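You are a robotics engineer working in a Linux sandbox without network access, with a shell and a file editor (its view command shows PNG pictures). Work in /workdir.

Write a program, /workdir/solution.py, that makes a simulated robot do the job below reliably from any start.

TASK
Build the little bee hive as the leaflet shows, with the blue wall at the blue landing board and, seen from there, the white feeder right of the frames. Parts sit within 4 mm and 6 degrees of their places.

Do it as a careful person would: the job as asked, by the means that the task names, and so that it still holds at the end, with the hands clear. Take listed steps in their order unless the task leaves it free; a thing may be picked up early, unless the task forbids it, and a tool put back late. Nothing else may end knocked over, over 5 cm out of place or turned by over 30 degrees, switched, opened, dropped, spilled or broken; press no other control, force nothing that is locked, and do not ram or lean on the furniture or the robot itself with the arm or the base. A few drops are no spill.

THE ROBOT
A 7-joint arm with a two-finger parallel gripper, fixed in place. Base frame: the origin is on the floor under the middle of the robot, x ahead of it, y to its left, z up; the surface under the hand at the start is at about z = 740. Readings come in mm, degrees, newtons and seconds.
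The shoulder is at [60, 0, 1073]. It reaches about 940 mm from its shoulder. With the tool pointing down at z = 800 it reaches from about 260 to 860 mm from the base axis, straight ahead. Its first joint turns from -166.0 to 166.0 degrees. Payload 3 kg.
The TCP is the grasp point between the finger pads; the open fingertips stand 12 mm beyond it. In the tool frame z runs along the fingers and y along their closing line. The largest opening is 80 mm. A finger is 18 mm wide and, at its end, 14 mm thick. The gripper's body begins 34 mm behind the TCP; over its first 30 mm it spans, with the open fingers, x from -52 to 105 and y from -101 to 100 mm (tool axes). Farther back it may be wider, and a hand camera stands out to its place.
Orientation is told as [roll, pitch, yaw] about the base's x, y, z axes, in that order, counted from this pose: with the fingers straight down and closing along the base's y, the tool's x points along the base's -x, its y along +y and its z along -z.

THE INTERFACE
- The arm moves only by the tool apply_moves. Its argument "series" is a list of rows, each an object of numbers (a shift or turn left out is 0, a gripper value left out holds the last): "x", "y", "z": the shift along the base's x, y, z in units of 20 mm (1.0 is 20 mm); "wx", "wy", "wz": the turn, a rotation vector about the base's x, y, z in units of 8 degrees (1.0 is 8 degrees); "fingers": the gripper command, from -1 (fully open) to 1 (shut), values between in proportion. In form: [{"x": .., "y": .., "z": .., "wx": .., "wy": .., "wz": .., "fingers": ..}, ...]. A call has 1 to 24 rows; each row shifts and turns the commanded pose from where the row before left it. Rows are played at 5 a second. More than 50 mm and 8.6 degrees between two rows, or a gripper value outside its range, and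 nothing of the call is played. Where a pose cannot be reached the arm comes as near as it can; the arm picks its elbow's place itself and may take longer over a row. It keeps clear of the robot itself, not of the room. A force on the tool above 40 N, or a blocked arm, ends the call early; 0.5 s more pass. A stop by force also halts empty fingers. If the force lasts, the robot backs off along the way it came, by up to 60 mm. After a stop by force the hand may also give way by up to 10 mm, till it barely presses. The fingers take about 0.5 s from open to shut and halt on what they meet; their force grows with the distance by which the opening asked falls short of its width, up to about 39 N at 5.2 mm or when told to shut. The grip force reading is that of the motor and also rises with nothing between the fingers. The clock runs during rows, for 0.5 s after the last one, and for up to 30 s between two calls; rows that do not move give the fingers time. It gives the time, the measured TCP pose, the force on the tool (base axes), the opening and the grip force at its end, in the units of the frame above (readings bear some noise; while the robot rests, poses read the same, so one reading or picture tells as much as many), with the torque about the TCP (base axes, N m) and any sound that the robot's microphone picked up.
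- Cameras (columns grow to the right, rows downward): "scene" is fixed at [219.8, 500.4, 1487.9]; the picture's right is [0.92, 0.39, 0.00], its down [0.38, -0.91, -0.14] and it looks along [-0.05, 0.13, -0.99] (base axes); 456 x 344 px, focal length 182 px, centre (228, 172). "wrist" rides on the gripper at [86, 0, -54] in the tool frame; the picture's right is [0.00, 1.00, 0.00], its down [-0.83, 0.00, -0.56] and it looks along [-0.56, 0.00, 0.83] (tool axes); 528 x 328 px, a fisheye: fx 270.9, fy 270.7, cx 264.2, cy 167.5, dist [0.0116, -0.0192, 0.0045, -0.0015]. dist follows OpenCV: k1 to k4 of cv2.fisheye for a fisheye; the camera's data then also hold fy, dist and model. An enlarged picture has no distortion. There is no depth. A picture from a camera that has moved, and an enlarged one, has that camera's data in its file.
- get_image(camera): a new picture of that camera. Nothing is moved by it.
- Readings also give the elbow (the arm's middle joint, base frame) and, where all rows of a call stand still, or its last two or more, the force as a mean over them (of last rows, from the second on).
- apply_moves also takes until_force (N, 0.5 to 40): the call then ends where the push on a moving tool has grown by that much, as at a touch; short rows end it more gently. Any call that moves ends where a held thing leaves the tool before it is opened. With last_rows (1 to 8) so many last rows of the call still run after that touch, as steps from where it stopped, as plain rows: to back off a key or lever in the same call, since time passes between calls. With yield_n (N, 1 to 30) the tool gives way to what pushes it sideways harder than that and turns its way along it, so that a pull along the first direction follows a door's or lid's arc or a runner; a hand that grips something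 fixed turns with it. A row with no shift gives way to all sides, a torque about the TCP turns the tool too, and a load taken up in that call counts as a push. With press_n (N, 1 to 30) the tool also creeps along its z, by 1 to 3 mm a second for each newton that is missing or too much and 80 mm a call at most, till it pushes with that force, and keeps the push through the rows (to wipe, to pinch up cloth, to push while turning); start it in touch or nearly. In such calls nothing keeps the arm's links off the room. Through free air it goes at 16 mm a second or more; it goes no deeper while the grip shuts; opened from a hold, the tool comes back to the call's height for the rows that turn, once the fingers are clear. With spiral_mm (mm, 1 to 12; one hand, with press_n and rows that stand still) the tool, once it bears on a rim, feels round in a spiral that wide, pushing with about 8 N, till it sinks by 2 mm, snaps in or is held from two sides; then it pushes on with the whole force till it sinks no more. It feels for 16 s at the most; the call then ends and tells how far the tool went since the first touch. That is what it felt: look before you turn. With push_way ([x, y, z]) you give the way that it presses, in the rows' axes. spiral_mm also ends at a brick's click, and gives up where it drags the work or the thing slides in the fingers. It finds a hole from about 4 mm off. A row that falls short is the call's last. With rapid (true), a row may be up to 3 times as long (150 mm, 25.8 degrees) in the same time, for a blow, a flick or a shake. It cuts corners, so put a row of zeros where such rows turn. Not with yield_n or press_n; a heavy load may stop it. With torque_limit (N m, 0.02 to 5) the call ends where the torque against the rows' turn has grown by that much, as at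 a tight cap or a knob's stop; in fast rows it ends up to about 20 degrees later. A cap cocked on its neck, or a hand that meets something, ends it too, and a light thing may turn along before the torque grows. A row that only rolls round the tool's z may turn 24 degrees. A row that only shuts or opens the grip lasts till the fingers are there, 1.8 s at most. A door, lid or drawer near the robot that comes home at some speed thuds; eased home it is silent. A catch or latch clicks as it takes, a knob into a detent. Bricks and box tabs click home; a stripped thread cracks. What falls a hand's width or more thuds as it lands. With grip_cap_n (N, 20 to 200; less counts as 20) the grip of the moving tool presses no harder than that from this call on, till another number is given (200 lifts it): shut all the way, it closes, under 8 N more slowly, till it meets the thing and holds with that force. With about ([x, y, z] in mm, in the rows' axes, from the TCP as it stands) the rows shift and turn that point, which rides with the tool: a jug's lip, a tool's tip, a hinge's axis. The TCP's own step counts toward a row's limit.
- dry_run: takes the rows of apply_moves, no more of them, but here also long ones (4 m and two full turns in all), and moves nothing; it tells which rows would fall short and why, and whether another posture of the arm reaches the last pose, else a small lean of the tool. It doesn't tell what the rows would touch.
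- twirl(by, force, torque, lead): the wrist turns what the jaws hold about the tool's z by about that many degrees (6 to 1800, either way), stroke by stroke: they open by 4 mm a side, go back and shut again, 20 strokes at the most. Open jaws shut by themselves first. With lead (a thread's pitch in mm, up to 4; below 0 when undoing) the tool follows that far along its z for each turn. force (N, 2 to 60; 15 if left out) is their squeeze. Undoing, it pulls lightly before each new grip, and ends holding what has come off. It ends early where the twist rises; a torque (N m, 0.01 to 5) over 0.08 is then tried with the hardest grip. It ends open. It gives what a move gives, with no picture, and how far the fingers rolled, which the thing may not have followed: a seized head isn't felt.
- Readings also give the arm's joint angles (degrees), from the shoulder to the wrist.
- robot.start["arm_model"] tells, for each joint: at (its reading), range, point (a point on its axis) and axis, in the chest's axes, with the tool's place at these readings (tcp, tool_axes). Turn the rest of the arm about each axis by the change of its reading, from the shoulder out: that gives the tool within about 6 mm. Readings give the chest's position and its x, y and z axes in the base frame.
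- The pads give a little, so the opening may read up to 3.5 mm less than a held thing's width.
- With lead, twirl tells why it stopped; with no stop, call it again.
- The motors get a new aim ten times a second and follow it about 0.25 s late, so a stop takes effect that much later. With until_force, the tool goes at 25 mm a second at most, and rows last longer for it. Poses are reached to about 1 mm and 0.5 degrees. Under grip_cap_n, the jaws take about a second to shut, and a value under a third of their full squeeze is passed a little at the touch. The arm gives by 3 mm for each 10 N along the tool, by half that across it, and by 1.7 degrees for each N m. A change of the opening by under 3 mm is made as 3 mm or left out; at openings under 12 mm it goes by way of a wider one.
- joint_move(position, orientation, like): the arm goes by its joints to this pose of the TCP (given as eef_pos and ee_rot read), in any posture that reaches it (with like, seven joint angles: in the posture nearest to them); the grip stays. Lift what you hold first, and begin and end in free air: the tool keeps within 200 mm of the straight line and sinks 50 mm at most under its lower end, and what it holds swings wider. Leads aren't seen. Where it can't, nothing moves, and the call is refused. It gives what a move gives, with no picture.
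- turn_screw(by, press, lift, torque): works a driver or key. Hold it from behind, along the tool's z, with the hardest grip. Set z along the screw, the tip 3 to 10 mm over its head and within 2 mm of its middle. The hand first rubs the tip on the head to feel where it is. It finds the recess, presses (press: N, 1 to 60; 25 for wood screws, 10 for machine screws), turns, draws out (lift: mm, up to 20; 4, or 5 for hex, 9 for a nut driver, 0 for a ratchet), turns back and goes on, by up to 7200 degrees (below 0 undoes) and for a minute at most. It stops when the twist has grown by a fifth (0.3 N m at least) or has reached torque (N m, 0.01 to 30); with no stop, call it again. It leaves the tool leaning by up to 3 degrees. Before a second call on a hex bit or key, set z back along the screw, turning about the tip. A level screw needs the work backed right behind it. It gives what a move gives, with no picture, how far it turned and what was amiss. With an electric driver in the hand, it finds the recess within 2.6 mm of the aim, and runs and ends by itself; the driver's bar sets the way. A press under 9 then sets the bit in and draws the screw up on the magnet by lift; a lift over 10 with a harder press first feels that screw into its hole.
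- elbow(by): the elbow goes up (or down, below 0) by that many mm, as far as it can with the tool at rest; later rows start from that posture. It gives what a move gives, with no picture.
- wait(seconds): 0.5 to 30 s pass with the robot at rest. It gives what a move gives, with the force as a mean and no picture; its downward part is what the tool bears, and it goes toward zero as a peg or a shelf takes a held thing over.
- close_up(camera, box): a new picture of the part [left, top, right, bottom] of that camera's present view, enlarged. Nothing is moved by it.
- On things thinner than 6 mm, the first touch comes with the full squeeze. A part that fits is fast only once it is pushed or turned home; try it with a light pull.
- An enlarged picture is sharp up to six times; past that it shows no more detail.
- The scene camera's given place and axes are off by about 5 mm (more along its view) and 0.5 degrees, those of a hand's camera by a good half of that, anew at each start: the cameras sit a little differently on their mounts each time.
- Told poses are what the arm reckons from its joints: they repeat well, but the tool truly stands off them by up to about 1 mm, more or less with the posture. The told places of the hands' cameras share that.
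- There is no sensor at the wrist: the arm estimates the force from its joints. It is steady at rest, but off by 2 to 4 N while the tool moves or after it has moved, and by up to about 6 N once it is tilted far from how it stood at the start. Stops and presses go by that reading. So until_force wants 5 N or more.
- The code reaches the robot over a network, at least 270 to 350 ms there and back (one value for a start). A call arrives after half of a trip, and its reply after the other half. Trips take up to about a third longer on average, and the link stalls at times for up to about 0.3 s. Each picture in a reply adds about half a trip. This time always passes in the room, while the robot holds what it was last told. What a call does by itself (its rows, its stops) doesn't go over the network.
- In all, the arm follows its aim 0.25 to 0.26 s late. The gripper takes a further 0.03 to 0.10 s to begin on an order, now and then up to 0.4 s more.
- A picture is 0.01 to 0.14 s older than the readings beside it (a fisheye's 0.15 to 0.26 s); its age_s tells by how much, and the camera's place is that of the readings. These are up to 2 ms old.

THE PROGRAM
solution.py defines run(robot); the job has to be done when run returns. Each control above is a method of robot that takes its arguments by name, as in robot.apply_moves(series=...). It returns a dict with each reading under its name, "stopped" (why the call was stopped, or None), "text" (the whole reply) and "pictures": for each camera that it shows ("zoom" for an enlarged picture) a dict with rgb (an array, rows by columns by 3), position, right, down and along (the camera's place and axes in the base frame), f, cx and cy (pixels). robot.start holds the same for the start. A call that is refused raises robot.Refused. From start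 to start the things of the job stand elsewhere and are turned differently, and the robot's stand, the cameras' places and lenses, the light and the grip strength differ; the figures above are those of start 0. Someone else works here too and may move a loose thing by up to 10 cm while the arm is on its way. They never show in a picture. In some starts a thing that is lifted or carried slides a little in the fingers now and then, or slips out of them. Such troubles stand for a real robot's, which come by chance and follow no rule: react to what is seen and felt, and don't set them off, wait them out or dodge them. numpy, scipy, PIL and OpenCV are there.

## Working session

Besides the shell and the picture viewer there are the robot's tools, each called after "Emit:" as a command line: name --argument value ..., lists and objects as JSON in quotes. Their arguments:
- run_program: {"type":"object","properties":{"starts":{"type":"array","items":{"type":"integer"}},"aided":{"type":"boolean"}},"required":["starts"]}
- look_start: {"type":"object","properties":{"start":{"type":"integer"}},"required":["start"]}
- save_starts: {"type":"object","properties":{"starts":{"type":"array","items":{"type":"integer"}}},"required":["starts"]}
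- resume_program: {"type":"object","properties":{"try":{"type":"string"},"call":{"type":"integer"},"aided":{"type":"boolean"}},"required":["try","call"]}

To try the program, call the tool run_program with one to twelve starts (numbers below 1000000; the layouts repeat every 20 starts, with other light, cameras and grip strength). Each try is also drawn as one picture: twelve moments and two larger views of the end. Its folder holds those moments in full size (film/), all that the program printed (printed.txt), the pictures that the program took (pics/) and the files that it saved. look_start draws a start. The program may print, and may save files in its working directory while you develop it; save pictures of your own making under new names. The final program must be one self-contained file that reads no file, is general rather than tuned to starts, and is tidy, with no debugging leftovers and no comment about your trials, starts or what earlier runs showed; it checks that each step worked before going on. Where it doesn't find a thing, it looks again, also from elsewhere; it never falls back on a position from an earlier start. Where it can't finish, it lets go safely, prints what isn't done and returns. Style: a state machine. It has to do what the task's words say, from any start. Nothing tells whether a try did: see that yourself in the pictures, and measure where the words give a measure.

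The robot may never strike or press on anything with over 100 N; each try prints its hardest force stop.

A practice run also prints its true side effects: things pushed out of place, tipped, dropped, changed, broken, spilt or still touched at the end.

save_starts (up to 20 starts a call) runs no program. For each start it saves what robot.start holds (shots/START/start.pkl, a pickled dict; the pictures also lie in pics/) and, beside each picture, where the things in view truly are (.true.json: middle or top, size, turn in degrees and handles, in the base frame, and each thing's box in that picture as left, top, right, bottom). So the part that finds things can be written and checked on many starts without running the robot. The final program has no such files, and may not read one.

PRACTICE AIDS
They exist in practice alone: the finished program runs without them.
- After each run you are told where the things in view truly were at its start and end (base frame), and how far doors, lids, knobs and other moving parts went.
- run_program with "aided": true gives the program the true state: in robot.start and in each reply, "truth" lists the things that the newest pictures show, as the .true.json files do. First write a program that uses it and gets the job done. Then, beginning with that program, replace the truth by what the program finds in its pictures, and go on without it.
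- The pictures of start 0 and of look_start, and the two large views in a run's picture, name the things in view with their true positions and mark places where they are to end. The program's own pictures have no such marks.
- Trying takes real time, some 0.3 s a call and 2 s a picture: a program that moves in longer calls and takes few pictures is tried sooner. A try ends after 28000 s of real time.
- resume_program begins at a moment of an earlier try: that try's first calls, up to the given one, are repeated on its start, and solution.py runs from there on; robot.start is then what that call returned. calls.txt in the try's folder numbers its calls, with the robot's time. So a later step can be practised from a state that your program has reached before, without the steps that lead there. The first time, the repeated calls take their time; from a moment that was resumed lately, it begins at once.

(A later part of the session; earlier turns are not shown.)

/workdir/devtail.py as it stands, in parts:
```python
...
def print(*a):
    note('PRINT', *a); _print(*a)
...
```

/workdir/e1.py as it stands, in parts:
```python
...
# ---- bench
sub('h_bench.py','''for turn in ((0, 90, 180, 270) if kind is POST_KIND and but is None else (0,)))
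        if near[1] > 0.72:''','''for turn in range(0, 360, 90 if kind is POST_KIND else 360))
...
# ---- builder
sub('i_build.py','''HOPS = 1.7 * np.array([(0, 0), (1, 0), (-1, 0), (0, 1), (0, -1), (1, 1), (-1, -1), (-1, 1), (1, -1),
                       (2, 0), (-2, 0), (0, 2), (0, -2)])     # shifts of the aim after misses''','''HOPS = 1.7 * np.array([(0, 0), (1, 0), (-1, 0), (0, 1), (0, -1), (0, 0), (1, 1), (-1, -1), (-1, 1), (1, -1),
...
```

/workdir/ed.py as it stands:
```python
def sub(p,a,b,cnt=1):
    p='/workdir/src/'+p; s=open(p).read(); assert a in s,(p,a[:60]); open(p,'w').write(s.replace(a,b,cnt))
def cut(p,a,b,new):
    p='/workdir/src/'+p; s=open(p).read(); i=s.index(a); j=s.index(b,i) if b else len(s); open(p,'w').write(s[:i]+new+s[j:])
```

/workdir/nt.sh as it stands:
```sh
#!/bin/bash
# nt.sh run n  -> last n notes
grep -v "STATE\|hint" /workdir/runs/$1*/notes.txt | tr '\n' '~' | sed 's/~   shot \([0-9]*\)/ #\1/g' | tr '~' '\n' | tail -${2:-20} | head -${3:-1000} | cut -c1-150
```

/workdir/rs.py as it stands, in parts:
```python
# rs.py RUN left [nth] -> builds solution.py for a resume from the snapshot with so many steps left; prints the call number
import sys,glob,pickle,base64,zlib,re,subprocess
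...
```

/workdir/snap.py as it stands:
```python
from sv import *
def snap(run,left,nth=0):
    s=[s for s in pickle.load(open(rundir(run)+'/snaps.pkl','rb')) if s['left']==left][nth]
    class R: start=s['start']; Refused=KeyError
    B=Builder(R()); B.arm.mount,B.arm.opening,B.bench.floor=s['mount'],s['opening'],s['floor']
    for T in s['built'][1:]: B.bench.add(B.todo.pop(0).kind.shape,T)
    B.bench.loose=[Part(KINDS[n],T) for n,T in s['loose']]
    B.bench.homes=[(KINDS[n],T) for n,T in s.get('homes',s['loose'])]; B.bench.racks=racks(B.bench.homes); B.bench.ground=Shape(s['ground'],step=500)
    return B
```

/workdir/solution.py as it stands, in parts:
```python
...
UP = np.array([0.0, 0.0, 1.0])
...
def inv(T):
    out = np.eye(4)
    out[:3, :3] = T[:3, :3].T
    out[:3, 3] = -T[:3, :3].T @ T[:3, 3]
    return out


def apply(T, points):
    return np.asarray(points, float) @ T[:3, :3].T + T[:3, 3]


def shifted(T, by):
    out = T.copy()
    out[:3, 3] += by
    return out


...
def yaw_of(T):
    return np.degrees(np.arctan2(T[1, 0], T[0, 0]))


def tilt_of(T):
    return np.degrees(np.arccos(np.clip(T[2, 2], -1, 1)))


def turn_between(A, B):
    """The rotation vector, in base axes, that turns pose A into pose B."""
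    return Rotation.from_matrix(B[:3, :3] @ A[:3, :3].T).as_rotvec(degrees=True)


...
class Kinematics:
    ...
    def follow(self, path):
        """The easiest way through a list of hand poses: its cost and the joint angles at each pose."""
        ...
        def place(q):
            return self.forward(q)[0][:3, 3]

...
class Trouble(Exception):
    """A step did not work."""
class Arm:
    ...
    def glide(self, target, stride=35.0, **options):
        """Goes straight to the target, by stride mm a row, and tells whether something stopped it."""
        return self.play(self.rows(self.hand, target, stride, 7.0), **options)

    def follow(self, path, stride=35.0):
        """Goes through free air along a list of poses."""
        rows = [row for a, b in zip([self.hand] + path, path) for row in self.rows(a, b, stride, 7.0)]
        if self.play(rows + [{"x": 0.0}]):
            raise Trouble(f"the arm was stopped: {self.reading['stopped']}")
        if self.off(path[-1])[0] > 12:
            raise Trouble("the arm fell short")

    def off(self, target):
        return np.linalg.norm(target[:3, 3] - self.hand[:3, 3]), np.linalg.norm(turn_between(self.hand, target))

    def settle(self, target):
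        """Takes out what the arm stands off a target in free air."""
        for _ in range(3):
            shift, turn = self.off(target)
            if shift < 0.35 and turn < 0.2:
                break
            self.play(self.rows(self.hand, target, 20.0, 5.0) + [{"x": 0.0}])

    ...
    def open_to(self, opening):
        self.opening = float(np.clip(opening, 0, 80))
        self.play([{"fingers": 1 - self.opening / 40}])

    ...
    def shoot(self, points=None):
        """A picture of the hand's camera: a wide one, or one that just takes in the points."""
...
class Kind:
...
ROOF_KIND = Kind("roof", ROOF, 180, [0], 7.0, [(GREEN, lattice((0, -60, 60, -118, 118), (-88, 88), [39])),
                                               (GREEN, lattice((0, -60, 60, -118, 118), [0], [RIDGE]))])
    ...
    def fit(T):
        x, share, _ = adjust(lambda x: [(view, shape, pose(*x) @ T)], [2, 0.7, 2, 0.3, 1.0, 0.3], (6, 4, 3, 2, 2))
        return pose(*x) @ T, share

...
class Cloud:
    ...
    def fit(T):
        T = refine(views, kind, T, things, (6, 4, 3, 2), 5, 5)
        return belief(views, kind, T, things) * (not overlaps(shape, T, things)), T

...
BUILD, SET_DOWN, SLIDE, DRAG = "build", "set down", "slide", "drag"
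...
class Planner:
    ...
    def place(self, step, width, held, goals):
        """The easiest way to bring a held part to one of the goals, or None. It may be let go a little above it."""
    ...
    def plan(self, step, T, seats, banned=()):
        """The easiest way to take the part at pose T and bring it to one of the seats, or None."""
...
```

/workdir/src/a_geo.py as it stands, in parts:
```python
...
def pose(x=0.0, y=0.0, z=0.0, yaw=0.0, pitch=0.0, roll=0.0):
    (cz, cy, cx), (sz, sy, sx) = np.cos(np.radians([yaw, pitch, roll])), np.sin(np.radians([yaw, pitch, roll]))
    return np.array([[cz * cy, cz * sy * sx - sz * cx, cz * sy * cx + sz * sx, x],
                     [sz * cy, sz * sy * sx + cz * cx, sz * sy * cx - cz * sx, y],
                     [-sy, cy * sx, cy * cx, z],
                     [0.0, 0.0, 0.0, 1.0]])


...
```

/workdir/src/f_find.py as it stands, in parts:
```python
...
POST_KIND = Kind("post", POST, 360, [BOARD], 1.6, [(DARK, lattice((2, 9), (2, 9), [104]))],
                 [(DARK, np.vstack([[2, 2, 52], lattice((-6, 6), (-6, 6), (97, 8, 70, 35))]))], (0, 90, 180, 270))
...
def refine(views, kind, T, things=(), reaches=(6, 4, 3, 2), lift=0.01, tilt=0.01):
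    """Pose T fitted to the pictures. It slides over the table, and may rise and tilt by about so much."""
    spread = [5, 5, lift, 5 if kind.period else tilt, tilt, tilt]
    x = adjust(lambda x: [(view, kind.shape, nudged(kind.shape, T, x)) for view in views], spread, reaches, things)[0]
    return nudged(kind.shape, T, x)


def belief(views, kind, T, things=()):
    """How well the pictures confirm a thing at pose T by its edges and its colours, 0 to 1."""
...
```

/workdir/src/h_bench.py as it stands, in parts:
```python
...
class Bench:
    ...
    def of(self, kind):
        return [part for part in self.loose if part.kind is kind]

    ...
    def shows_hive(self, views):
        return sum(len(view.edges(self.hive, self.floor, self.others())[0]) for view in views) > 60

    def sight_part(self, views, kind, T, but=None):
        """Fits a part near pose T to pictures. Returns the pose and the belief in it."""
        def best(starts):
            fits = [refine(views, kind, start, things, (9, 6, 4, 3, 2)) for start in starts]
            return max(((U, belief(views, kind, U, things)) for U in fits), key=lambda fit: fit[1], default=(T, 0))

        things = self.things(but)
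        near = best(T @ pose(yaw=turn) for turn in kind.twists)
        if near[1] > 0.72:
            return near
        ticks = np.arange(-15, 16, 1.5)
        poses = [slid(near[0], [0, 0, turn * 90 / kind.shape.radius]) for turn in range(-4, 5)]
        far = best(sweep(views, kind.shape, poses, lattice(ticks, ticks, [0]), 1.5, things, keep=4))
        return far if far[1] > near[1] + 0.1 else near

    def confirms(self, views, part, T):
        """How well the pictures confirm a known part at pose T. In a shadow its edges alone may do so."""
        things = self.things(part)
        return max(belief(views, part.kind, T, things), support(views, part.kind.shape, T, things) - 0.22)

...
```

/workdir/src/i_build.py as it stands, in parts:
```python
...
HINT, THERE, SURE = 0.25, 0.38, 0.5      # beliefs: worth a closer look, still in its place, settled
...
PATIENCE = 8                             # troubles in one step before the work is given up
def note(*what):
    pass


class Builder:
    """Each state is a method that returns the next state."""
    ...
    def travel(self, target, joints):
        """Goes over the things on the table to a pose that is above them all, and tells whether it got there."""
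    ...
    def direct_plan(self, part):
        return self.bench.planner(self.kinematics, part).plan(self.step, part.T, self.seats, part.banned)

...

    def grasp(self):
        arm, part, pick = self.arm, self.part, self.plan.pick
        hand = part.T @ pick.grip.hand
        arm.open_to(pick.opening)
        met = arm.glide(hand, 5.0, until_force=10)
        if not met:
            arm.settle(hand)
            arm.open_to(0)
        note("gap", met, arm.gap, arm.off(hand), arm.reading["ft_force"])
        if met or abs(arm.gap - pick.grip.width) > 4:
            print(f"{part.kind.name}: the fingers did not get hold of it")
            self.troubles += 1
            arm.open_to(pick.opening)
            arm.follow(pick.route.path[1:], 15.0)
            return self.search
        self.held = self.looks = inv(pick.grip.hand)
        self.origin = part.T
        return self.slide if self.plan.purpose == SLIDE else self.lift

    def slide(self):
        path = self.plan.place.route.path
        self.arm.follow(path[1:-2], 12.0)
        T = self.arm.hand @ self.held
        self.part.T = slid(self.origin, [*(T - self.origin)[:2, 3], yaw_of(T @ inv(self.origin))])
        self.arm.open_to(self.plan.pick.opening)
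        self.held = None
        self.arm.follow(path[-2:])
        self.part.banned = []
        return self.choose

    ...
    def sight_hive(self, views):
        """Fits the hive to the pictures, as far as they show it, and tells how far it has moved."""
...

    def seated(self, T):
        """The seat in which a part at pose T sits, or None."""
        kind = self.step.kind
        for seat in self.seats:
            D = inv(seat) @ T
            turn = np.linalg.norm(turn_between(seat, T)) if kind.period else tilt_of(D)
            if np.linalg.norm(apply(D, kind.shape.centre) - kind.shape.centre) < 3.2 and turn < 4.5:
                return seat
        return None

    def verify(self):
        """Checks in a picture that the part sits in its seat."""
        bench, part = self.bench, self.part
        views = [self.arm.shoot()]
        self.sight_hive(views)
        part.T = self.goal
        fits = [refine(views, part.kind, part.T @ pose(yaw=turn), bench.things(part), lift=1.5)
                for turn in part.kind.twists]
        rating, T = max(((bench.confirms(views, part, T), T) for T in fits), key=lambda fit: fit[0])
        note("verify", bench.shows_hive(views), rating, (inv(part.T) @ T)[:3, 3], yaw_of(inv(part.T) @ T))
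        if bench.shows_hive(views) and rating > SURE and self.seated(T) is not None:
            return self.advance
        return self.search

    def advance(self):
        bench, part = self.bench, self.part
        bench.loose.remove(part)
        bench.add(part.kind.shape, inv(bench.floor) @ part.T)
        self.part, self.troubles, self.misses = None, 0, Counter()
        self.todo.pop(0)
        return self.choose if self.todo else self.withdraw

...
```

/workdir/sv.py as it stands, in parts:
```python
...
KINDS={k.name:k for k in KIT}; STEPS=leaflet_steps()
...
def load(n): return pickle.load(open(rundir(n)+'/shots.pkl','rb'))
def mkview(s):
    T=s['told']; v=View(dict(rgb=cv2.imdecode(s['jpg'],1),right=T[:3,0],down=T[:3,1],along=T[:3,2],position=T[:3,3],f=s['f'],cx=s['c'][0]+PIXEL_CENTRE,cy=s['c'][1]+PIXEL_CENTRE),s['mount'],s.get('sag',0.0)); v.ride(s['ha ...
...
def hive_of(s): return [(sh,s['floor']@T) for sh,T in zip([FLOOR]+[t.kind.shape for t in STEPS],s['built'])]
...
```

```bash
cd /workdir && for s in 63 64 67 68 89; do echo "== $s"; grep -v "STATE\|hint\|shot" runs/025_start$s/notes.txt | grep -B7 -A5 "PRINT" | grep -v "^--" | cut -c1-150 | head -70; done
```

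```text
== 63
634 held 0.51 [0.55,-1.18,-0.27] 0.45 False
634 hive 0. 0.86 [-0.15,0.25] -0.02
634 stray [0.69,0.36,-0.]
643 entry [0.,-1.7] False 95.88 [-0.1,-1.6,0.3] [0.15,0.2,0.25]
643 held 0.51 [0.05,-1.34,-0.13] 0.57 False
648 slide True 54.18 [-1.2,-1.2,2.1] [0.06,0.03,0.07]
650 seat True 54.78 [0.2,-1.1,0.6] [0.01,0.13,0.]
653 PRINT blue wall: it does not go in
660 held 0.48 [0.2,-1.62,-0.22] 0.78 False
660 stray [0.8,0.03,-0.]
670 entry [0.,0.] False 95.37 [-0.2,-0.8,0.3] [0.17,0.06,0.19]
670 held 0.51 [0.4,-1.56,-0.26] 0.74 False
677 slide False 3.27 [0.2,-1.,-0.2] [0.08,0.09,0.21]
1074 seat True -0.06 [1.6,-1.1,1.] [-0.02,0.11,0.19]
1080 hive 0. 0.76 [-0.23,0.12] 0.03
1080 verify True 0.89 [0.46,0.43,0.48] -0.01
1080 plan feeder build 2.46 2.26 [0.,0.,5.] 0. 9.
1089 there 0.86 [0.49,-0.15,0.] -0.06
1091 there 0.8 [0.01,0.24,0.] 0.02
1101 gap False 25.2 [0.58,0.21] [-0.8,-1.,1.]
1104 PRINT feeder: the arm was stopped: stopped in row 4: the held thing left the tool; the commanded pose is now the measured one
1104 dropped from [554.2,-152.32,946.34] rest [554.23,-153.11,841.4]
1120 seek 0.82 [552.25,-147.65,841.76] 0.32 0.16
1120 hive 0. 0.8 [0.2,0.59] 0.24
1120 plan feeder build 1.59 2.27 [0.,0.,5.] 0. 9.
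1134 there 0.85 [0.45,0.32,-0.] -0.06
1156 hive 0. 0.79 [-0.39,-0.72] -0.31
1158 held 0.91 [0.8,0.65,-0.66] 0.37 False
1158 hive 0. 0.81 [-0.29,-0.14] 0.02
1158 stray [0.46,0.41,-0.]
1166 entry [0.,0.] False 73.54 [-0.6,-2.,0.3] [0.17,0.03,0.1]
1170 slide True 32.04 [0.7,-0.5,0.5] [-0.01,0.08,0.21]
1178 seat False -0.76 [-0.7,-1.1,-0.8] [0.03,-0.03,0.07]
1178 PRINT feeder: it slipped out of the fingers
1178 dropped from [462.5,-401.01,876.64] rest [552.37,-147.29,841.76]
1198 seek 0.46 [462.04,-400.77,874.31] 2.78 0.74
1234 seek 0.89 [462.02,-402.28,868.79] 2.85 0.46
1234 hive 0. 0.84 [0.8,0.33] -0.04
1234 plan crown board build 0. 0.08 [0.,0.,21.5] 0. 0.
1288 seat True 0.04 [0.5,-1.1,1.] [0.22,0.13,0.2]
1294 verify False 0.83 [-0.16,-0.23,0.11] 0.37
1310 seek 0.93 [459.83,-329.87,869.08] -86.87 0.07
1310 hive 0. 0.87 [0.15,-0.36] 0.02
1310 plan plug build 0.01 0.64 [0.,0.,30.] 0. 0.
1318 there 0.9 [-0.09,-0.15,0.] -0.
1320 there 0. [0.,0.,0.] -0.
1320 PRINT plug: it has moved
1339 seek 0.89 [313.52,-524.66,740.] -134.03 0.
1339 hive 0. 0.92 [-0.02,-0.19] 0.11
1339 plan plug build 0. 0.59 [0.,0.,30.] 0. 0.
1348 there 0.9 [-0.12,0.02,0.] -0.
1351 there 0.85 [-0.38,0.05,-0.] -0.
1423 stray [0.3,-0.34,-0.]
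1431 entry [0.,0.] False 15.64 [-0.2,-0.3,-1.2] [-0.22,0.06,0.15]
1433 slide False 5.04 [-0.4,-0.8,-2.8] [0.,0.19,0.2]
1436 seat True 0.04 [-0.1,0.,-1.6] [-0.13,0.05,0.18]
1442 verify False 0.86 [-0.28,0.54,-1.47] 0.17
1458 seek 0.87 [459.97,-328.13,857.78] -86.8 0.2
1458 hive 0. 0.88 [2.24,0.25] -0.13
1458 PRINT The hive is built.
== 64
494 seat True 0.06 [0.2,1.,-0.6] [-0.1,0.18,0.17]
500 hive 0. 0.87 [0.22,-0.3] -0.03
500 verify True 0.56 [0.57,0.,0.71] -0.16
500 plan blue wall build 0.01 0.55 [0.,0.,86.] 0. 0.
506 there 0.87 [0.57,0.07,0.] 0.02
508 there 0.89 [0.04,-0.04,0.] 0.01
517 gap False 9. [0.5,0.43] [0.8,0.6,-0.4]
520 PRINT blue wall: the arm was stopped: stopped in row 5: the held thing left the tool; the commanded pose is now the measured one
520 dropped from [421.6,-120.15,862.06] rest [422.21,-119.45,746.]
538 seek 0.82 [423.01,-120.83,745.98] 90.05 4.5
538 hive 0. 0.86 [-0.24,0.28] 0.04
538 plan blue wall build 0.23 0.52 [0.,0.,86.] 0. 0.
548 there 0.76 [-0.52,0.03,0.] -0.05
614 gap False 11.5 [0.06,0.1] [0.6,-0.2,1.1]
621 plan entrance block build 3.26 0.78 [0.,-16.5,18.] 30. 0.
623 leg [48.97,48.86,-102.23,137.74,43.66,90.9,-85.6]
625 leg [38.04,17.57,-79.26,127.55,3.85,91.76,-79.39]
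627 leg [16.74,-13.51,-49.,141.63,-28.55,75.98,-73.2]
632 there 0.9 [0.4,-0.22,-0.] -0.19
634 there 0. [0.,0.,0.] 0.
634 PRINT entrance block: it has moved
652 seek 0.86 [283.34,-298.92,740.] 173.37 0.
652 hive 0. 0.86 [-0.51,0.59] -0.03
652 plan entrance block build 4.04 1.13 [0.,-16.5,18.] 46. 0.
662 there 0.84 [0.35,0.15,-0.] -0.1
664 there 0.83 [0.09,-0.19,-0.] -0.12
668 gap True 74.1 [2.5,0.22] [-1.7,0.4,1.1]
668 PRINT entrance block: the fingers did not get hold of it
689 seek 0.84 [283.21,-299.,740.] 173.31 0.
689 hive 0. 0.89 [0.22,0.07] -0.07
689 plan entrance block build 4.03 1.14 [0.,-16.5,18.] 46. 0.
698 there 0.84 [0.36,0.18,0.] -0.05
700 there 0.82 [-0.23,-0.18,-0.] -0.01
1176 stray [-0.03,0.7,-0.]
1183 entry [0.,0.] False 15.26 [1.,0.,-3.] [0.08,0.37,-0.03]
1185 slide False 3.86 [0.,-0.2,-2.5] [0.04,0.21,0.01]
1187 seat True -1.74 [0.7,0.3,-3.5] [0.02,0.16,0.02]
1193 verify False 0.85 [-3.15,-1.43,-1.14] -0.01
1207 seek 0.85 [452.07,-395.3,857.79] -89.91 0.26
1207 hive 0. 0.87 [-0.4,0.16] 0.17
1207 PRINT The hive is built.
== 67
257 slide False 4.05 [-2.,0.4,0.5] [-0.16,-0.3,0.1]
260 seat True 0.25 [-2.5,-0.7,2.7] [-0.03,-0.42,0.01]
266 hive 0. 0.93 [-0.45,0.28] -0.04
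266 verify True 0.77 [0.22,-0.38,-1.75] -0.77
266 plan post build 0.01 0. [0.,0.,92.] 0. 0.
272 there 0.87 [0.39,0.69,-0.] 0.06
274 there 0.59 [1.67,-0.28,-0.] -89.64
274 PRINT post: it has moved
277 plan post build 0.01 0. [0.,0.,92.] 0. 0.
283 there 0.84 [0.16,-1.7,-0.] 89.08
283 PRINT post: it has moved
286 plan post build 0.01 0. [0.,0.,92.] 0. 0.
292 there 0.81 [0.01,-0.57,-0.] 1.43
294 there 0.65 [1.49,0.23,-0.] -2.66
305 gap False 25.9 [0.62,0.1] [-2.7,1.,0.2]
315 hive 0. 0.96 [0.99,-0.27] 0.11
1431 stray [-0.72,0.24,-0.]
1440 entry [0.,0.] False 16.95 [-1.9,0.1,-0.6] [-0.14,-0.38,0.03]
1442 slide True 14.05 [-2.2,0.3,1.3] [0.06,-0.69,-0.12]
1446 seat True -1.65 [-1.6,-0.1,-0.3] [-0.13,-0.31,0.01]
1452 verify False 0.84 [0.02,-0.4,-1.63] 0.17
1469 seek 0.83 [569.66,374.61,857.46] 131.99 0.18
1469 hive 0. 0.78 [-0.32,0.02] 0.03
1469 PRINT The hive is built.
== 68
229 hive 0. 0.94 [0.17,-0.01] 0.01
229 verify True 0.89 [1.52,0.31,-3.14] 0.5
244 seek 0.89 [493.83,-456.79,763.64] -92.6 0.16
244 hive 0. 0.91 [-0.3,0.36] -0.32
244 plan post build 0. 0.17 [0.,0.,92.] 0. 0.
251 there 0.67 [0.17,1.57,-0.] -0.07
253 there 0.62 [0.32,0.1,-0.] 89.95
253 PRINT post: it has moved
256 plan post build 0. 0.17 [0.,0.,92.] 0. 0.
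262 there 0.77 [-1.43,0.32,-0.] -88.72
262 PRINT post: it has moved
264 plan post build 0. 0.17 [0.,0.,92.] 0. 0.
269 there 0.76 [0.03,0.93,-0.] -1.36
272 there 0.8 [-0.15,-1.92,-0.] 0.44
279 gap False 26. [0.22,0.14] [0.7,1.,2.3]
287 hive 0. 0.93 [0.3,-0.68] 0.23
1299 stray [0.38,-0.48,-0.]
1307 entry [0.,0.] False 16.83 [-1.1,2.9,0.6] [-0.21,0.06,0.]
1308 slide False 4.83 [2.2,2.7,0.1] [-0.33,0.35,0.01]
1310 seat True 4.33 [1.4,1.2,-0.3] [0.06,0.1,0.07]
1316 verify False 0.79 [-0.11,0.16,-1.72] -0.1
1330 seek 0.76 [435.51,-352.65,857.37] -93.27 0.33
1330 hive 0. 0.48 [0.22,-0.14] -0.1
1330 PRINT The hive is built.
== 89
571 hive 0. 0.85 [0.33,0.39] -0.06
571 verify True 0.87 [0.42,-0.21,0.47] -0.04
571 plan entrance block set down 4.38 4.7 [0.,-6.,26.] 28. 0.
582 there 0.85 [-0.48,0.3,0.] -0.03
584 there 0.75 [-0.38,-0.,0.] -0.02
594 gap False 11.8 [0.91,0.15] [0.1,0.6,-0.8]
598 refused it found no way there; nothing moved [290.2,-289.7,955.11] [-71.6,-26.4,21.3,167.,63.6,30.,-93.7] [361.63,-214.05,955.] [-0.,-28.,-0.] [7.
600 PRINT entrance block: the arm cannot reach its place
608 held 0.87 [-0.23,-0.8,0.12] 0.32 False
608 stray [0.23,0.44,0.]
612 entry [0.,0.] False 35.01 [0.1,-0.4,0.] [-0.01,-0.01,0.05]
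614 slide False 3.71 [0.4,-0.1,0.1] [-0.03,0.04,0.1]
616 seat True -0.39 [0.5,0.3,0.4] [-0.06,0.02,0.16]
1158 stray [0.36,-0.02,0.]
1166 entry [0.,0.] False 16.11 [-0.4,-0.5,-3.2] [0.22,-0.09,-0.01]
1168 slide False 3.41 [-0.3,-0.6,-2.1] [0.1,-0.07,0.]
1170 seat True -1.49 [-1.2,0.8,-0.4] [0.27,-0.32,0.]
1176 verify False 0.86 [0.12,-1.01,-1.24] -0.24
1191 seek 0.88 [421.7,-354.29,857.95] -84.94 0.41
1191 hive 0. 0.9 [-0.01,0.72] -0.19
1191 PRINT The hive is built.
```

```bash
cd /workdir && grep -v "STATE\|hint" runs/025_start63/notes.txt | tr '\n' '~' | sed 's/~   shot \([0-9]*\)/ #\1/g' | tr '~' '\n' | awk '$1>=255 && $1<=760' | grep -v "there\|^[0-9]* leg" | cut -c1-120 | sed -n 30,140p
```

```text
396 hive 0. 0.92 [0.54,0.26] 0.18 #54
398 held 0.84 [-0.09,-0.68,0.1] 0.25 False
398 hive 0. 0.92 [0.18,0.21] -0.04
398 stray [0.41,-0.03,0.]
407 entry [0.,0.] False 96.54 [-0.6,-1.3,0.9] [-0.08,-0.01,0.25] #55
407 held 0.87 [0.25,-0.74,-0.22] 0.45 False
413 slide False 9.24 [-1.2,-4.3,11.1] [0.29,0.39,0.08]
416 seat True 0.44 [1.1,-1.9,1.6] [0.01,0.15,0.1] #56
422 hive 0. 0.92 [-0.19,0.08] 0.05
422 verify True 0.82 [0.25,-0.59,0.24] -0.09
422 plan end wall build 2.43 0.05 [0.,0.,94.] 30. 0. #57
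442 gap False 9. [0.77,0.21] [-0.7,-0.7,2.6] #59
452 hive 0. 0.87 [-0.36,0.19] 0.04 #60
454 held 0.79 [-1.87,-0.7,0.83] 0.26 False
454 hive 0. 0.87 [-0.29,-0.12] -0.03
454 stray [-0.02,0.42,0.]
462 entry [0.,0.] False 94.74 [0.,0.5,-0.8] [-0.21,0.07,0.34] #61
462 held 0.78 [-1.53,-0.79,1.76] 0.06 False
468 slide False 5.24 [-0.4,-1.6,0.8] [0.27,0.23,0.12]
471 seat True 0.34 [-0.1,0.1,0.] [-0.17,0.2,0.54] #62
477 hive 0. 0.9 [0.02,-0.13] -0.
477 verify True 0.59 [0.53,-0.09,1.84] 0.13
477 plan end wall build 4.28 0.05 [-30.,0.,99.] 40. 0. #63
496 gap False 9. [0.68,0.38] [-1.6,-0.8,0.9] #65
506 hive 0. 0.8 [0.51,-0.08] -0.24 #66
508 held 0.94 [-0.69,-0.57,-1.22] 0.08 False
508 hive 0. 0.82 [-0.26,0.04] 0.03
508 stray [-0.01,0.34,0.]
517 entry [0.,0.] False 95.04 [0.2,-0.5,-0.1] [-0.02,0.21,0.34] #67
517 held 0.96 [-1.77,-0.53,-0.25] 0.36 False
523 slide False 3.14 [-0.6,0.5,-0.1] [-0.27,0.01,0.42]
525 seat True 0.14 [-0.5,-1.7,0.9] [0.16,0.21,0.33] #68
531 hive 0. 0.83 [0.2,0.18] 0.11
531 verify True 0.62 [0.39,0.17,1.98] 0.17
531 plan blue wall build 0.73 0.12 [0.,0.,86.] 15. 0. #69
550 gap False 9. [0.72,0.21] [-0.7,-0.9,-0.4] #71
558 hive 0. 0.86 [0.26,0.08] -0.02 #72
561 held 0.87 [0.48,-0.59,-1.07] 0.35 False
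561 hive 0. 0.83 [-0.37,-0.16] 0.01
561 stray [0.34,0.31,-0.]
569 entry [0.,0.] False 95.14 [-0.2,-0.5,0.4] [0.03,0.19,0.14] #73
569 held 0.87 [6.24,-0.58,-5.59] 3.54 True #74
573 hive 0. 0.88 [0.29,0.23] 0.03 #75
575 held 0.94 [2.11,-0.59,0.4] 0.86 False
575 hive 0. 0.91 [-0.,-0.08] -0.01
575 stray [0.3,1.28,0.]
583 entry [1.7,0.] False 95.75 [0.7,-0.4,1.] [-0.04,0.35,0.28] #76
583 held 0.95 [2.25,-0.59,0.41] 0.91 False
587 slide True 69.35 [0.,0.8,3.2] [-0.33,0.27,0.1]
588 seat True 69.95 [-0.6,1.4,2.5] [-0.02,-0.07,0.09] #77
592 hive 0. 0.84 [0.21,-0.04] 0.03 #78
594 held 0.5 [1.21,-0.86,-15.97] 0.88 True
594 hive 0. 0.87 [-0.1,0.02] 0.01
594 stray [0.29,1.37,0.]
604 entry [-1.7,0.] False 94.75 [-0.2,-0.4,1.] [0.01,0.07,0.42] #79
604 held 0.5 [0.5,-0.87,-15.67] 0.47 True #80
609 hive 0. 0.87 [-0.23,0.02] -0. #81
611 held 0.5 [0.7,-1.02,0.02] 0.51 False
611 hive 0. 0.88 [0.25,-0.1] -0.01
611 stray [0.51,0.33,-0.]
620 entry [0.,1.7] False 97.18 [0.3,0.2,0.8] [-0.07,0.19,0.38] #82
620 held 0.51 [0.53,-0.99,-0.08] 0.44 False
626 slide True 53.48 [-0.4,-0.5,1.3] [-0.06,-0.06,0.16]
628 seat True 53.48 [0.2,0.8,1.4] [-0.52,0.22,0.06] #83
632 hive 0. 0.85 [0.01,-0.27] 0.02 #84
634 held 0.51 [0.55,-1.18,-0.27] 0.45 False
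634 hive 0. 0.86 [-0.15,0.25] -0.02
634 stray [0.69,0.36,-0.]
643 entry [0.,-1.7] False 95.88 [-0.1,-1.6,0.3] [0.15,0.2,0.25] #85
643 held 0.51 [0.05,-1.34,-0.13] 0.57 False
648 slide True 54.18 [-1.2,-1.2,2.1] [0.06,0.03,0.07]
650 seat True 54.78 [0.2,-1.1,0.6] [0.01,0.13,0.]
653 PRINT blue wall: it does not go in #86 #87
660 held 0.48 [0.2,-1.62,-0.22] 0.78 False
660 stray [0.8,0.03,-0.]
670 entry [0.,0.] False 95.37 [-0.2,-0.8,0.3] [0.17,0.06,0.19] #88
670 held 0.51 [0.4,-1.56,-0.26] 0.74 False
677 slide False 3.27 [0.2,-1.,-0.2] [0.08,0.09,0.21]
679 seat True 0.57 [-1.2,-0.5,1.8] [0.02,-0.1,0.17] #89 #90 #91 #92
701 seek 0.81 [423.26,-80.48,746.25] 90.16 0.27
701 hive 0. 0.82 [-0.2,0.02] 0.09
701 plan blue wall build 0.7 0.13 [0.,0.,86.] 15. 0. #93
724 gap False 9. [0.62,0.25] [-0.3,-0.3,0.4] #95
735 hive 0. 0.81 [0.03,-0.33] 0.01 #96
737 held 0.82 [0.14,-0.54,-0.42] 0.42 False
737 hive 0. 0.83 [-0.1,-0.2] -0.05
737 stray [-0.32,-0.1,-0.]
746 entry [0.,0.] False 94.74 [0.4,0.1,0.9] [0.05,0.1,0.16] #97
746 held 0.86 [1.05,-0.49,-0.99] 0.95 False
752 slide False 5.34 [0.2,0.8,-0.5] [0.07,0.29,0.15]
754 seat True 0.24 [-0.4,-0.7,2.] [0.24,0.04,0.46] #98
760 hive 0. 0.87 [0.12,-0.04] -0.01
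760 verify True 0.87 [-0.31,0.17,0.34] 0.23
760 plan entrance block slide 3.37 0.3 [0.,-4.,17.] 0. 0. #99
```

```bash
cd /workdir && cat t50.py | head -40; cat sv.py; cat t54.py
```

```text
from snap import *
import time
def show(B):
    for part in B.bench.of(B.step.kind):
        t=time.time(); p=B.direct_plan(part); t1=time.time()
        q=None if p else B.indirect_plan(part)
        r=p or q
        print(part.kind.name, part.T[:3,3].round(), round(tilt_of(part.T)), 'direct' if p else '', f'{t1-t:.1f}s {time.time()-t1:.1f}s', None if not r else (r.purpose, round(r.pick.cost,1), round(r.place.cost,1), r.pick.grip.width, round(tilt_of(part.T@r.pick.grip.hand)), r.place.goal[:3,3].round(), round(tilt_of(r.place.goal))))
if __name__=='__main__':
    show(snap('020_start49',9,-1))
    show(snap('020_start58',5,-1))
def chain(B,part,n=5):
    out=[]
    for _ in range(n):
        t=time.time(); r=B.direct_plan(part) or B.indirect_plan(part)
        if not r: out.append(f'NONE {time.time()-t:.0f}s'); break
        out.append(f"{r.purpose}[w{r.pick.grip.width:.0f} t{tilt_of(part.T@r.pick.grip.hand):.0f}>{tilt_of(r.place.goal@r.pick.grip.hand):.0f} {r.place.goal[:2,3].round()} lie{tilt_of(r.place.goal):.0f} {time.time()-t:.0f}s]")
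        if r.purpose==BUILD: break
        part.T=r.place.goal
        if r.purpose==SET_DOWN:
            a=tilt_of(part.T); b={25:0,20:0,125:90,115:90}.get(round(a),a); U=part.T@pose(roll=b-a); part.T=shifted(U,(TABLE-heights([(part.kind.shape,U)])[0])*UP) if a!=b else part.T
    return ' '.join(out)
def plan_view(B,pts=(),k=0.6):
    im=np.full((int(1000*k),int(1900*k),3),255,np.uint8)
    f=lambda p:np.int32(np.c_[(950-p[:,1])*k,(900-p[:,0])*k])
    cv2.polylines(im,[cv2.convexHull(f(B.bench.ground.corners))],True,(0,200,0))
    for s,T in B.bench.things()+B.bench.racks:
        for so in s.solids: cv2.polylines(im,[cv2.convexHull(f(apply(T,so)))],True,(0,0,0))
    for p in pts: cv2.circle(im,tuple(map(int,f(np.array([p]))[0])),3,(0,0,255),-1)
    cv2.circle(im,tuple(map(int,f(np.array([[60,0,0]]))[0])),10,(255,0,0),-1)
    return im
def lying(B,part,roll,pitch,rng):
    P=B.bench.planner(B.kinematics,part)
    for k in range(300):
        T=pose(*(part.T[:2,3]+rng.normal(0,20+k/3,2)),0,rng.uniform(0,360),pitch,roll); T=shifted(T,(TABLE-heights([(part.kind.shape,T)])[0])*UP)
        if clearance([(part.kind.shape,T)],P.things[1:],3)>1 and B.bench.ground.distance(T[None,:3,3])[0]<20 and not overlaps(part.kind.shape,T,P.things[1:]): return T
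from tools import *
KINDS={k.name:k for k in KIT}; STEPS=leaflet_steps()
def rundir(n): return sorted(glob.glob(f'/workdir/runs/{n}*'))[0]
def load(n): return pickle.load(open(rundir(n)+'/shots.pkl','rb'))
def mkview(s):
    T=s['told']; v=View(dict(rgb=cv2.imdecode(s['jpg'],1),right=T[:3,0],down=T[:3,1],along=T[:3,2],position=T[:3,3],f=s['f'],cx=s['c'][0]+PIXEL_CENTRE,cy=s['c'][1]+PIXEL_CENTRE),s['mount'],s.get('sag',0.0)); v.ride(s['hand'],s['gap']); return v
def kind_of(s): return KINDS[s['kind']] if s.get('kind') else STEPS[len(STEPS)-s['left']].kind
def hive_of(s): return [(sh,s['floor']@T) for sh,T in zip([FLOOR]+[t.kind.shape for t in STEPS],s['built'])]
def show(s,i='',over=True,k=1):
    v=mkview(s); items=[]
    if over and s['floor'] is not None:
        items=hive_of(s)
        if s['held'] is not None: items.append((kind_of(s).shape,v.hand@s['held']))
        elif s['part'] is not None: items.append((kind_of(s).shape,s['part']))
    im=draw(v,items,items,k); cv2.putText(im,f"{i} {s['name']} {kind_of(s).name}",(4,14),0,0.5,(0,255,255),1); return im
if __name__=='__main__':
    S=load(sys.argv[1]); idx=eval(sys.argv[2]); cols=int(sys.argv[3]); sc=float(sys.argv[4]); over=len(sys.argv)<6
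    mont([show(S[i],i,over) for i in idx if i<len(S)],'pics/m.png',cols,sc)
from sv import *
import re
for run in sorted(glob.glob('runs/025_*')):
    name=run.split('/')[-1]; S=load(name); k=[i for i,s in enumerate(S) if s['name']=='verify' and s['kind']=='roof']
    if not k: continue
    k=k[0]; a,b=S[k-1],S[k]; va,vb=mkview(a),mkview(b)
    held=a['held']; seat=min((a['floor']@s for s in STEPS[-1].seats),key=lambda s:np.linalg.norm(turn_between(s,va.hand@held)))
    A=inv(seat)@va.hand@held; Bh=inv(seat)@vb.hand@held
    T=refine([vb],ROOF_KIND,refine([vb],ROOF_KIND,seat,(),(9,6,4)),(),(4,3,2)); D=inv(seat)@T
    g=inv(held)
    print(name[-2:],'grip',g[:3,3].round(1),round(tilt_of(g)),'hover',A[:3,3].round(1),turn_between(np.eye(4),A).round(1),'after',Bh[:3,3].round(1),turn_between(np.eye(4),Bh).round(1),'roof',D[:2,3].round(1),round(yaw_of(D),1), 'world',T[:2,3].round(1))
```

```bash
cd /workdir && export OMP_NUM_THREADS=1 && cat > t55.py <<'E'
from sv import *
for run in sorted(glob.glob('runs/025_*')):
    name=run.split('/')[-1]; S=load(name); out=[]
    idx=[i for i,s in enumerate(S) if s['name']=='approach' and s['kind']=='post']
    for i in idx:
        s=S[i]; v=mkview(s)
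        j=next(k for k in range(i,len(S)) if S[k]['name']=='align'); 
        last=max(k for k in idx if k<j); T0=S[last]['part']
        if np.linalg.norm((T0-s['part'])[:3,3])>8: continue
        things=hive_of(s)+[(KINDS[n].shape,T) for n,T in s['loose'] if np.linalg.norm((T-s['part'])[:3,3])>5]
        r=[belief([v],POST_KIND,refine([v],POST_KIND,T0@pose(yaw=t),things,(9,6,4,3,2)),things) for t in (0,90,180,270)]
        out.append(f"{r[0]:.2f}/{max(r[1:]):.2f}")
    print(name[-2:],' '.join(out))
E
python t55.py
```

```text
61 0.87/0.81 0.88/0.81 0.86/0.80 0.87/0.81 0.89/0.82 0.88/0.83 0.92/0.80 0.90/0.82
62 0.87/0.78 0.87/0.84 0.89/0.82 0.88/0.82 0.88/0.81 0.87/0.84 0.92/0.84 0.87/0.80
63 0.91/0.82 0.87/0.80 0.89/0.80 0.83/0.82 0.90/0.82 0.84/0.83 0.86/0.81 0.87/0.79
64 0.87/0.82 0.86/0.80 0.88/0.82 0.87/0.81 0.87/0.81 0.83/0.82 0.86/0.78 0.85/0.82
65 0.83/0.79 0.82/0.78 0.92/0.85 0.87/0.82 0.83/0.77 0.80/0.79 0.90/0.82 0.91/0.82
66 0.81/0.76 0.79/0.78 0.80/0.74 0.80/0.75 0.84/0.74 0.77/0.77 0.81/0.75 0.83/0.80
67 0.80/0.71 0.78/0.73 0.87/0.80 0.56/0.59 0.85/0.76 0.81/0.60 0.65/0.62 0.78/0.75 0.71/0.68 0.84/0.73 0.74/0.71
68 0.72/0.67 0.71/0.71 0.84/0.78 0.82/0.70 0.64/0.62 0.60/0.62 0.77/0.67 0.75/0.70 0.62/0.58 0.85/0.76 0.80/0.59
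89 0.86/0.79 0.82/0.81 0.92/0.82 0.91/0.80 0.89/0.81 0.89/0.81 0.79/0.75 0.77/0.76
90 0.87/0.80 0.77/0.75 0.85/0.79 0.79/0.76 0.87/0.80 0.77/0.75 0.92/0.83 0.91/0.84
97 0.87/0.80 0.86/0.80 0.83/0.79 0.84/0.77 0.81/0.79 0.85/0.79 0.86/0.81 0.85/0.80
99 0.87/0.80 0.73/0.73 0.86/0.80 0.86/0.69 0.85/0.79 0.79/0.75 0.87/0.80 0.80/0.66
```

```bash
cd /workdir && cat > e5.py <<'E'
from ed import *
sub('h_bench.py','''        near = best(T @ pose(yaw=turn) for turn in kind.twists)
''','''        near, twisted = best([T]), best(T @ pose(yaw=turn) for turn in kind.twists[1:])
        if twisted[1] > near[1] + 0.035 * (but is not None):
            near = twisted
''')
cut('i_build.py','    def grasp(self):','    def slide(self):','''    def take_hold(self):
        """Shuts the fingers on the part and tells whether they hold it. If not, they open again."""
        arm, pick = self.arm, self.plan.pick
        hand = self.part.T @ pick.grip.hand
        arm.open_to(pick.opening)
        met = arm.glide(hand, 5.0, until_force=10)
        if not met:
            arm.settle(hand)
            arm.open_to(0)
        note("gap", met, arm.gap, arm.off(hand), arm.reading["ft_force"])
        if met or abs(arm.gap - pick.grip.width) > 4:
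            print(f"{self.part.kind.name}: the fingers did not get hold of it")
            self.troubles += 1
            arm.open_to(pick.opening)
            return False
        self.held = self.looks = inv(pick.grip.hand)
        return True

    def grasp(self):
        if not self.take_hold():
            self.arm.follow(self.plan.pick.route.path[1:], 15.0)
            return self.search
        self.origin = self.part.T
        return self.slide if self.plan.purpose == SLIDE else self.lift

''')
cut('i_build.py','    def seated(self, T):','    def advance(self):','''    def seated(self, T, within=3.2):
        """The seat in which a part at pose T sits, or None."""
        kind = self.step.kind
        for seat in self.seats:
            D = inv(seat) @ T
            turn = np.linalg.norm(turn_between(seat, T)) if kind.period else tilt_of(D)
            if np.linalg.norm(apply(D, kind.shape.centre) - kind.shape.centre) < within and turn < 4.5:
                return seat
        return None

    def verify(self):
        """Checks in a picture that the part sits in its seat. The roof hides the hive, but was felt to go over it."""
        bench, part = self.bench, self.part
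        views = [self.arm.shoot()]
        self.sight_hive(views)
        part.T = self.goal
        fits = [refine(views, part.kind, part.T @ pose(yaw=turn), bench.things(part), lift=1.5)
                for turn in part.kind.twists]
        rating, T = max(((bench.confirms(views, part, T), T) for T in fits), key=lambda fit: fit[0])
        note("verify", bench.shows_hive(views), rating, (inv(part.T) @ T)[:3, 3], yaw_of(inv(part.T) @ T))
        if rating > SURE and (bench.shows_hive(views) or part.kind is ROOF_KIND):
            if self.seated(T) is not None:
                return self.advance
            if self.off_centre(T):
                part.T = T
                return self.recentre
        return self.search

    def off_centre(self, T):
        """Whether a part at pose T is the roof, down on the hive and worth another shift."""
        return (self.step.kind is ROOF_KIND and self.plan.purpose == BUILD and self.seated(T, 9) is not None
                and self.troubles < PATIENCE)

    def recentre(self):
        """Shifts the roof, which has play on the hive, to its place without lifting it off."""
        arm, route, grip = self.arm, self.plan.place.route, self.plan.pick.grip
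        print("roof: it sits off centre")
        self.troubles += 1
        if not self.travel(route.path[-1], route.joints):
            raise Trouble("the arm cannot reach its place")
        arm.follow([route.path[-2], shifted(self.part.T @ grip.hand, 30 * UP)])
        if not self.take_hold():
            return self.search
        self.aim = self.goal @ grip.hand
        arm.follow([shifted(arm.hand, 3 * UP), shifted(self.aim, 6 * UP)], 1.5)
        return self.lower

''')
sub('i_build.py','''            return self.advance
        part.fallen = True
''','''            return self.advance
        if self.off_centre(T):
            return self.recentre
        part.fallen = True
''')
E
python e5.py; grep -v "STATE\|hint" runs/025_start90/notes.txt | sed -n 359,384p | cut -c1-150; python rs.py 025_start90 1
cat >> solution.py <<'E'

def experiment(B):
    step=B.step; part=B.part=B.bench.of(ROOF_KIND)[0]; B.plan=B.direct_plan(part); B.origin=part.T
    note('plan',B.plan.pick.grip.hand[:3,3],tilt_of(B.plan.pick.grip.hand))
    B.bench.floor=np.array(FLOOR0)
    B.find_floor=B.verify; Builder.run(B)
E
python - <<'E'
from sv import *
S=load('025_start90'); k=[i for i,s in enumerate(S) if s['name']=='verify' and s['kind']=='roof'][0]
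open('solution.py','a').write('FLOOR0='+repr(S[k]['floor'].tolist())+'\n')
E
python -c "import solution"
```

```text
1003 plan roof build 2.2 0.05 [-15.,0.,85.5] 28. 0.
   shot 122
1013 there 0.87 [0.65,-0.43,0.] -0.08
   shot 123
1015 there 0.81 [-0.35,0.52,-0.] 0.05
1025 gap False 22.1 [1.01,0.31] [1.4,0.1,-0.2]
1031 leg [44.56,-1.2,9.84,113.19,-5.13,64.98,-35.75]
   shot 124
   shot 125
1041 held 0.97 [-0.16,0.67,-1.] 0.35 False
1041 stray [0.06,-0.41,-0.]
1049 entry [0.,0.] False 15.42 [0.9,2.3,-2.8] [-0.16,-0.02,0.04]
1050 slide False 4.02 [1.,1.6,-2.4] [-0.19,-0.05,0.13]
1053 seat True -0.18 [1.6,1.1,-1.8] [-0.01,0.2,0.07]
   shot 126
1058 verify False 0.84 [3.41,-2.4,-1.28] 0.08
   shot 127
   shot 128
   shot 129
   shot 130
1073 seek 0.73 [334.96,473.17,859.] 175.27 0.75
1073 hive 0. 0.85 [0.93,0.11] 0.14
1073 plan roof build 0.12 0.33 [0.,0.,85.5] 0. 0.
   shot 131
1081 there 0.71 [0.23,-0.86,0.01] 0.45
   shot 132
2127 solution.py
/workdir/runs/025_start90 1002.7
580 997.4 s apply_moves
581 998.6 s apply_moves
582 1000.1 s apply_moves
583 1001.5 s apply_moves
584 1002.7 s apply_moves
585 1003.1 s close_up
586 1005.0 s apply_moves
```

Emit:
resume_program --try "025_start90" --call 617

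```text
start 90: the program ran to its end; ended at 1470 s after 165 calls; force stops 0; side effects: none; picture: runs/029_start90/film.png
truly, at the start (base frame, mm): hive floor board middle [338.0, 458.0, 752.0], turned -4.0 degrees; corner post middle [260.0, 643.0, 807.0], turned 0.0 degrees; corner post middle [320.0, 643.0, 807.0], turned 90.0 degrees; corner post middle [380.0, 643.0, 807.0], turned 0.0 degrees; corner post middle [440.0, 643.0, 807.0], turned 90.0 degrees; end wall middle [70.0, 334.0, 798.0], turned 0.0 degrees; end wall middle [70.0, 380.0, 798.0], turned 0.0 degrees; notched wall middle [70.0, 426.0, 798.0], turned 0.0 degrees; entrance wall middle [70.0, 472.0, 798.0], turned 0.0 degrees; comb frame middle [-34.0, 603.0, 796.0], turned 0.0 degrees; comb frame middle [13.0, 603.0, 796.0], turned 0.0 degrees; comb frame middle [60.0, 603.0, 796.0], turned 0.0 degrees; comb frame middle [107.0, 603.0, 796.0], turned 0.0 degrees; syrup feeder middle [154.0, 603.0, 798.0], turned 0.0 degrees; entrance block middle [518.0, 384.0, 752.0], turned 145.0 degrees; crown board middle [726.0, 371.0, 751.0], turned -176.0 degrees
truly, at the end (base frame, mm): hive floor board middle [336.0, 458.0, 752.0], turned -4.0 degrees; corner post middle [441.0, 532.0, 808.0], turned -4.0 degrees; corner post middle [432.0, 400.0, 808.0], turned -94.0 degrees; corner post middle [233.0, 414.0, 808.0], turned 176.0 degrees; end wall middle [437.0, 466.0, 816.0], turned 86.0 degrees; entrance wall middle [332.0, 407.0, 816.0], turned 176.0 degrees; entrance block middle [332.0, 402.0, 776.0], turned -4.0 degrees; hive roof middle [334.0, 476.0, 904.0], turned 176.0 degrees
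roof: the hive is not where it was
roof: it is not to be seen
roof: it is not to be seen
roof: it is not to be seen
roof: it is not to be seen
roof: it is not to be seen
roof: it is not to be seen
roof: it is not to be seen
Not done: roof
t=1469 cpu=123 shots=75
```

```bash
cd /workdir && head -30 runs/029_start90/notes.txt | cut -c1-150; python sv.py 029 "range(6)" 3 0.7
```

```text
0 STATE start
1058 plan [-15.,0.,85.5] 28.
1058 STATE verify
   shot 0
1058 hive 0. 0.01 [-0.17,-0.53] 0.01
1058 hive 125. 0.21 [86.67,98.9] 2.19
1058 PRINT roof: the hive is not where it was
1058 STATE recover
1058 STATE search
   shot 1
   shot 2
1071 seek 0. [658.2,638.78,740.] 12.52 0.
   shot 3
   shot 4
1095 seek 0.11 [410.6,602.53,865.68] -22.5 60.42
   shot 5
   shot 6
   shot 7
   shot 8
1121 seek 0.14 [292.59,493.25,969.95] -88.61 176.71
   shot 9
   shot 10
   shot 11
   shot 12
1151 seek 0.01 [658.06,639.45,740.] 13.93 0.
   shot 13
   shot 14
   shot 15
   shot 16
1188 seek 0. [660.24,641.02,739.74] 17.88 2.02
```

View /workdir/pics/m.png

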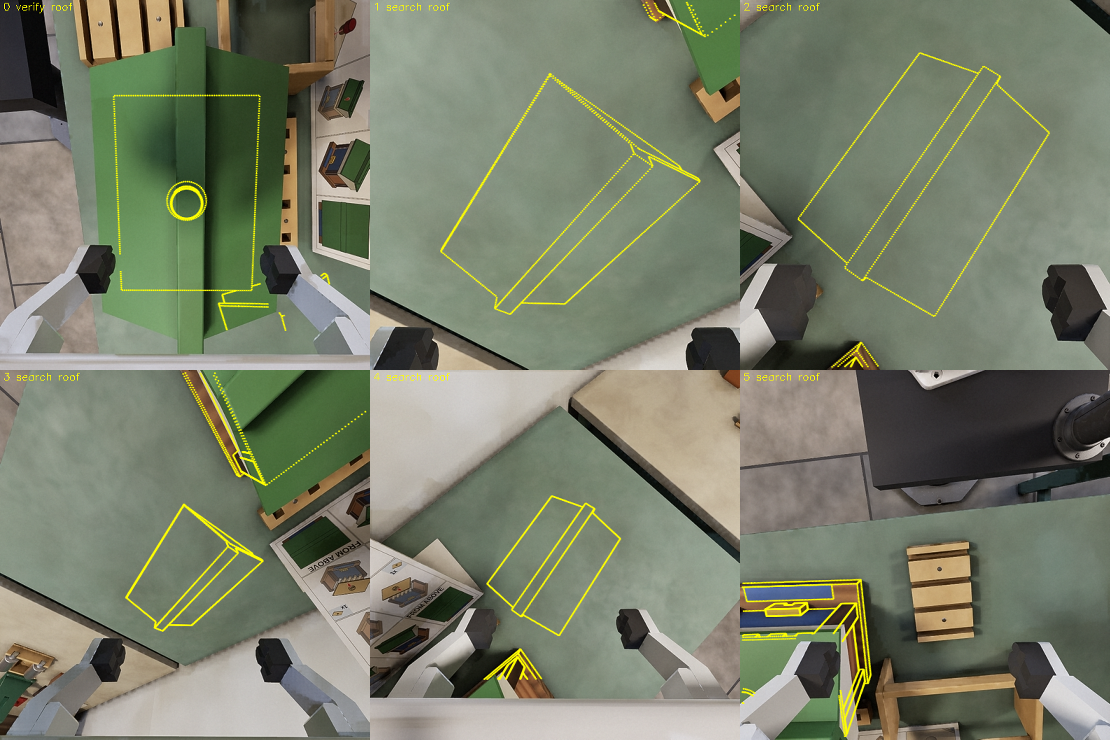

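```bash
cd /workdir && sed -i 's/    B.find_floor=B.verify; Builder.run(B)/    part.T=B.goal; B.find_floor=B.verify; Builder.run(B)/' solution.py && tail -8 solution.py | cut -c1-200
```

```text
    _dump()

def experiment(B):
    step=B.step; part=B.part=B.bench.of(ROOF_KIND)[0]; B.plan=B.direct_plan(part); B.origin=part.T
    note('plan',B.plan.pick.grip.hand[:3,3],tilt_of(B.plan.pick.grip.hand))
    B.bench.floor=np.array(FLOOR0)
    part.T=B.goal; B.find_floor=B.verify; Builder.run(B)
FLOOR0=[[0.9970526472964282, 0.07672039179309899, -1.5158133659818931e-06, 335.64318506884837], [-0.07672039180093033, 0.9970526472786015, -6.053416059342159e-06, 456.649334606045], [1.046925277573165
```

Emit:
resume_program --try "025_start90" --call 617

```text
start 90: the program ran to its end; ended at 1087 s after 19 calls; force stops 0; side effects: none; picture: runs/030_start90/film.png
truly, at the start (base frame, mm): hive floor board middle [338.0, 458.0, 752.0], turned -4.0 degrees; corner post middle [260.0, 643.0, 807.0], turned 0.0 degrees; corner post middle [320.0, 643.0, 807.0], turned 90.0 degrees; corner post middle [380.0, 643.0, 807.0], turned 0.0 degrees; corner post middle [440.0, 643.0, 807.0], turned 90.0 degrees; end wall middle [70.0, 334.0, 798.0], turned 0.0 degrees; end wall middle [70.0, 380.0, 798.0], turned 0.0 degrees; notched wall middle [70.0, 426.0, 798.0], turned 0.0 degrees; entrance wall middle [70.0, 472.0, 798.0], turned 0.0 degrees; comb frame middle [-34.0, 603.0, 796.0], turned 0.0 degrees; comb frame middle [13.0, 603.0, 796.0], turned 0.0 degrees; comb frame middle [60.0, 603.0, 796.0], turned 0.0 degrees; comb frame middle [107.0, 603.0, 796.0], turned 0.0 degrees; syrup feeder middle [154.0, 603.0, 798.0], turned 0.0 degrees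; entrance block middle [518.0, 384.0, 752.0], turned 145.0 degrees; crown board middle [726.0, 371.0, 751.0], turned -176.0 degrees
truly, at the end (base frame, mm): hive roof middle [337.0, 472.0, 903.0], turned 176.0 degrees; leaflet middle [268.0, 796.0, 873.0], turned 1.0 degrees
roof: it sits off centre
The hive is built.
t=1086 cpu=3 shots=2
```

```bash
cd /workdir && ./nt.sh 030 30
```

```text
1058 plan [-15.,0.,85.5] 28. #0
1058 verify False 0.83 [3.5,-2.58,-1.27] 0.09
1058 PRINT roof: it sits off centre
1073 gap False 21.8 [1.27,0.39] [1.6,3.3,4.1]
1076 slide False 3.82 [-0.2,2.2,-3.6] [-0.29,0.08,-0.08]
1079 seat True -0.18 [0.7,1.8,-0.6] [-0.06,0.05,0.04] #1
1084 verify False 0.83 [0.2,0.98,-1.08] -0.4
1086 PRINT The hive is built.
```

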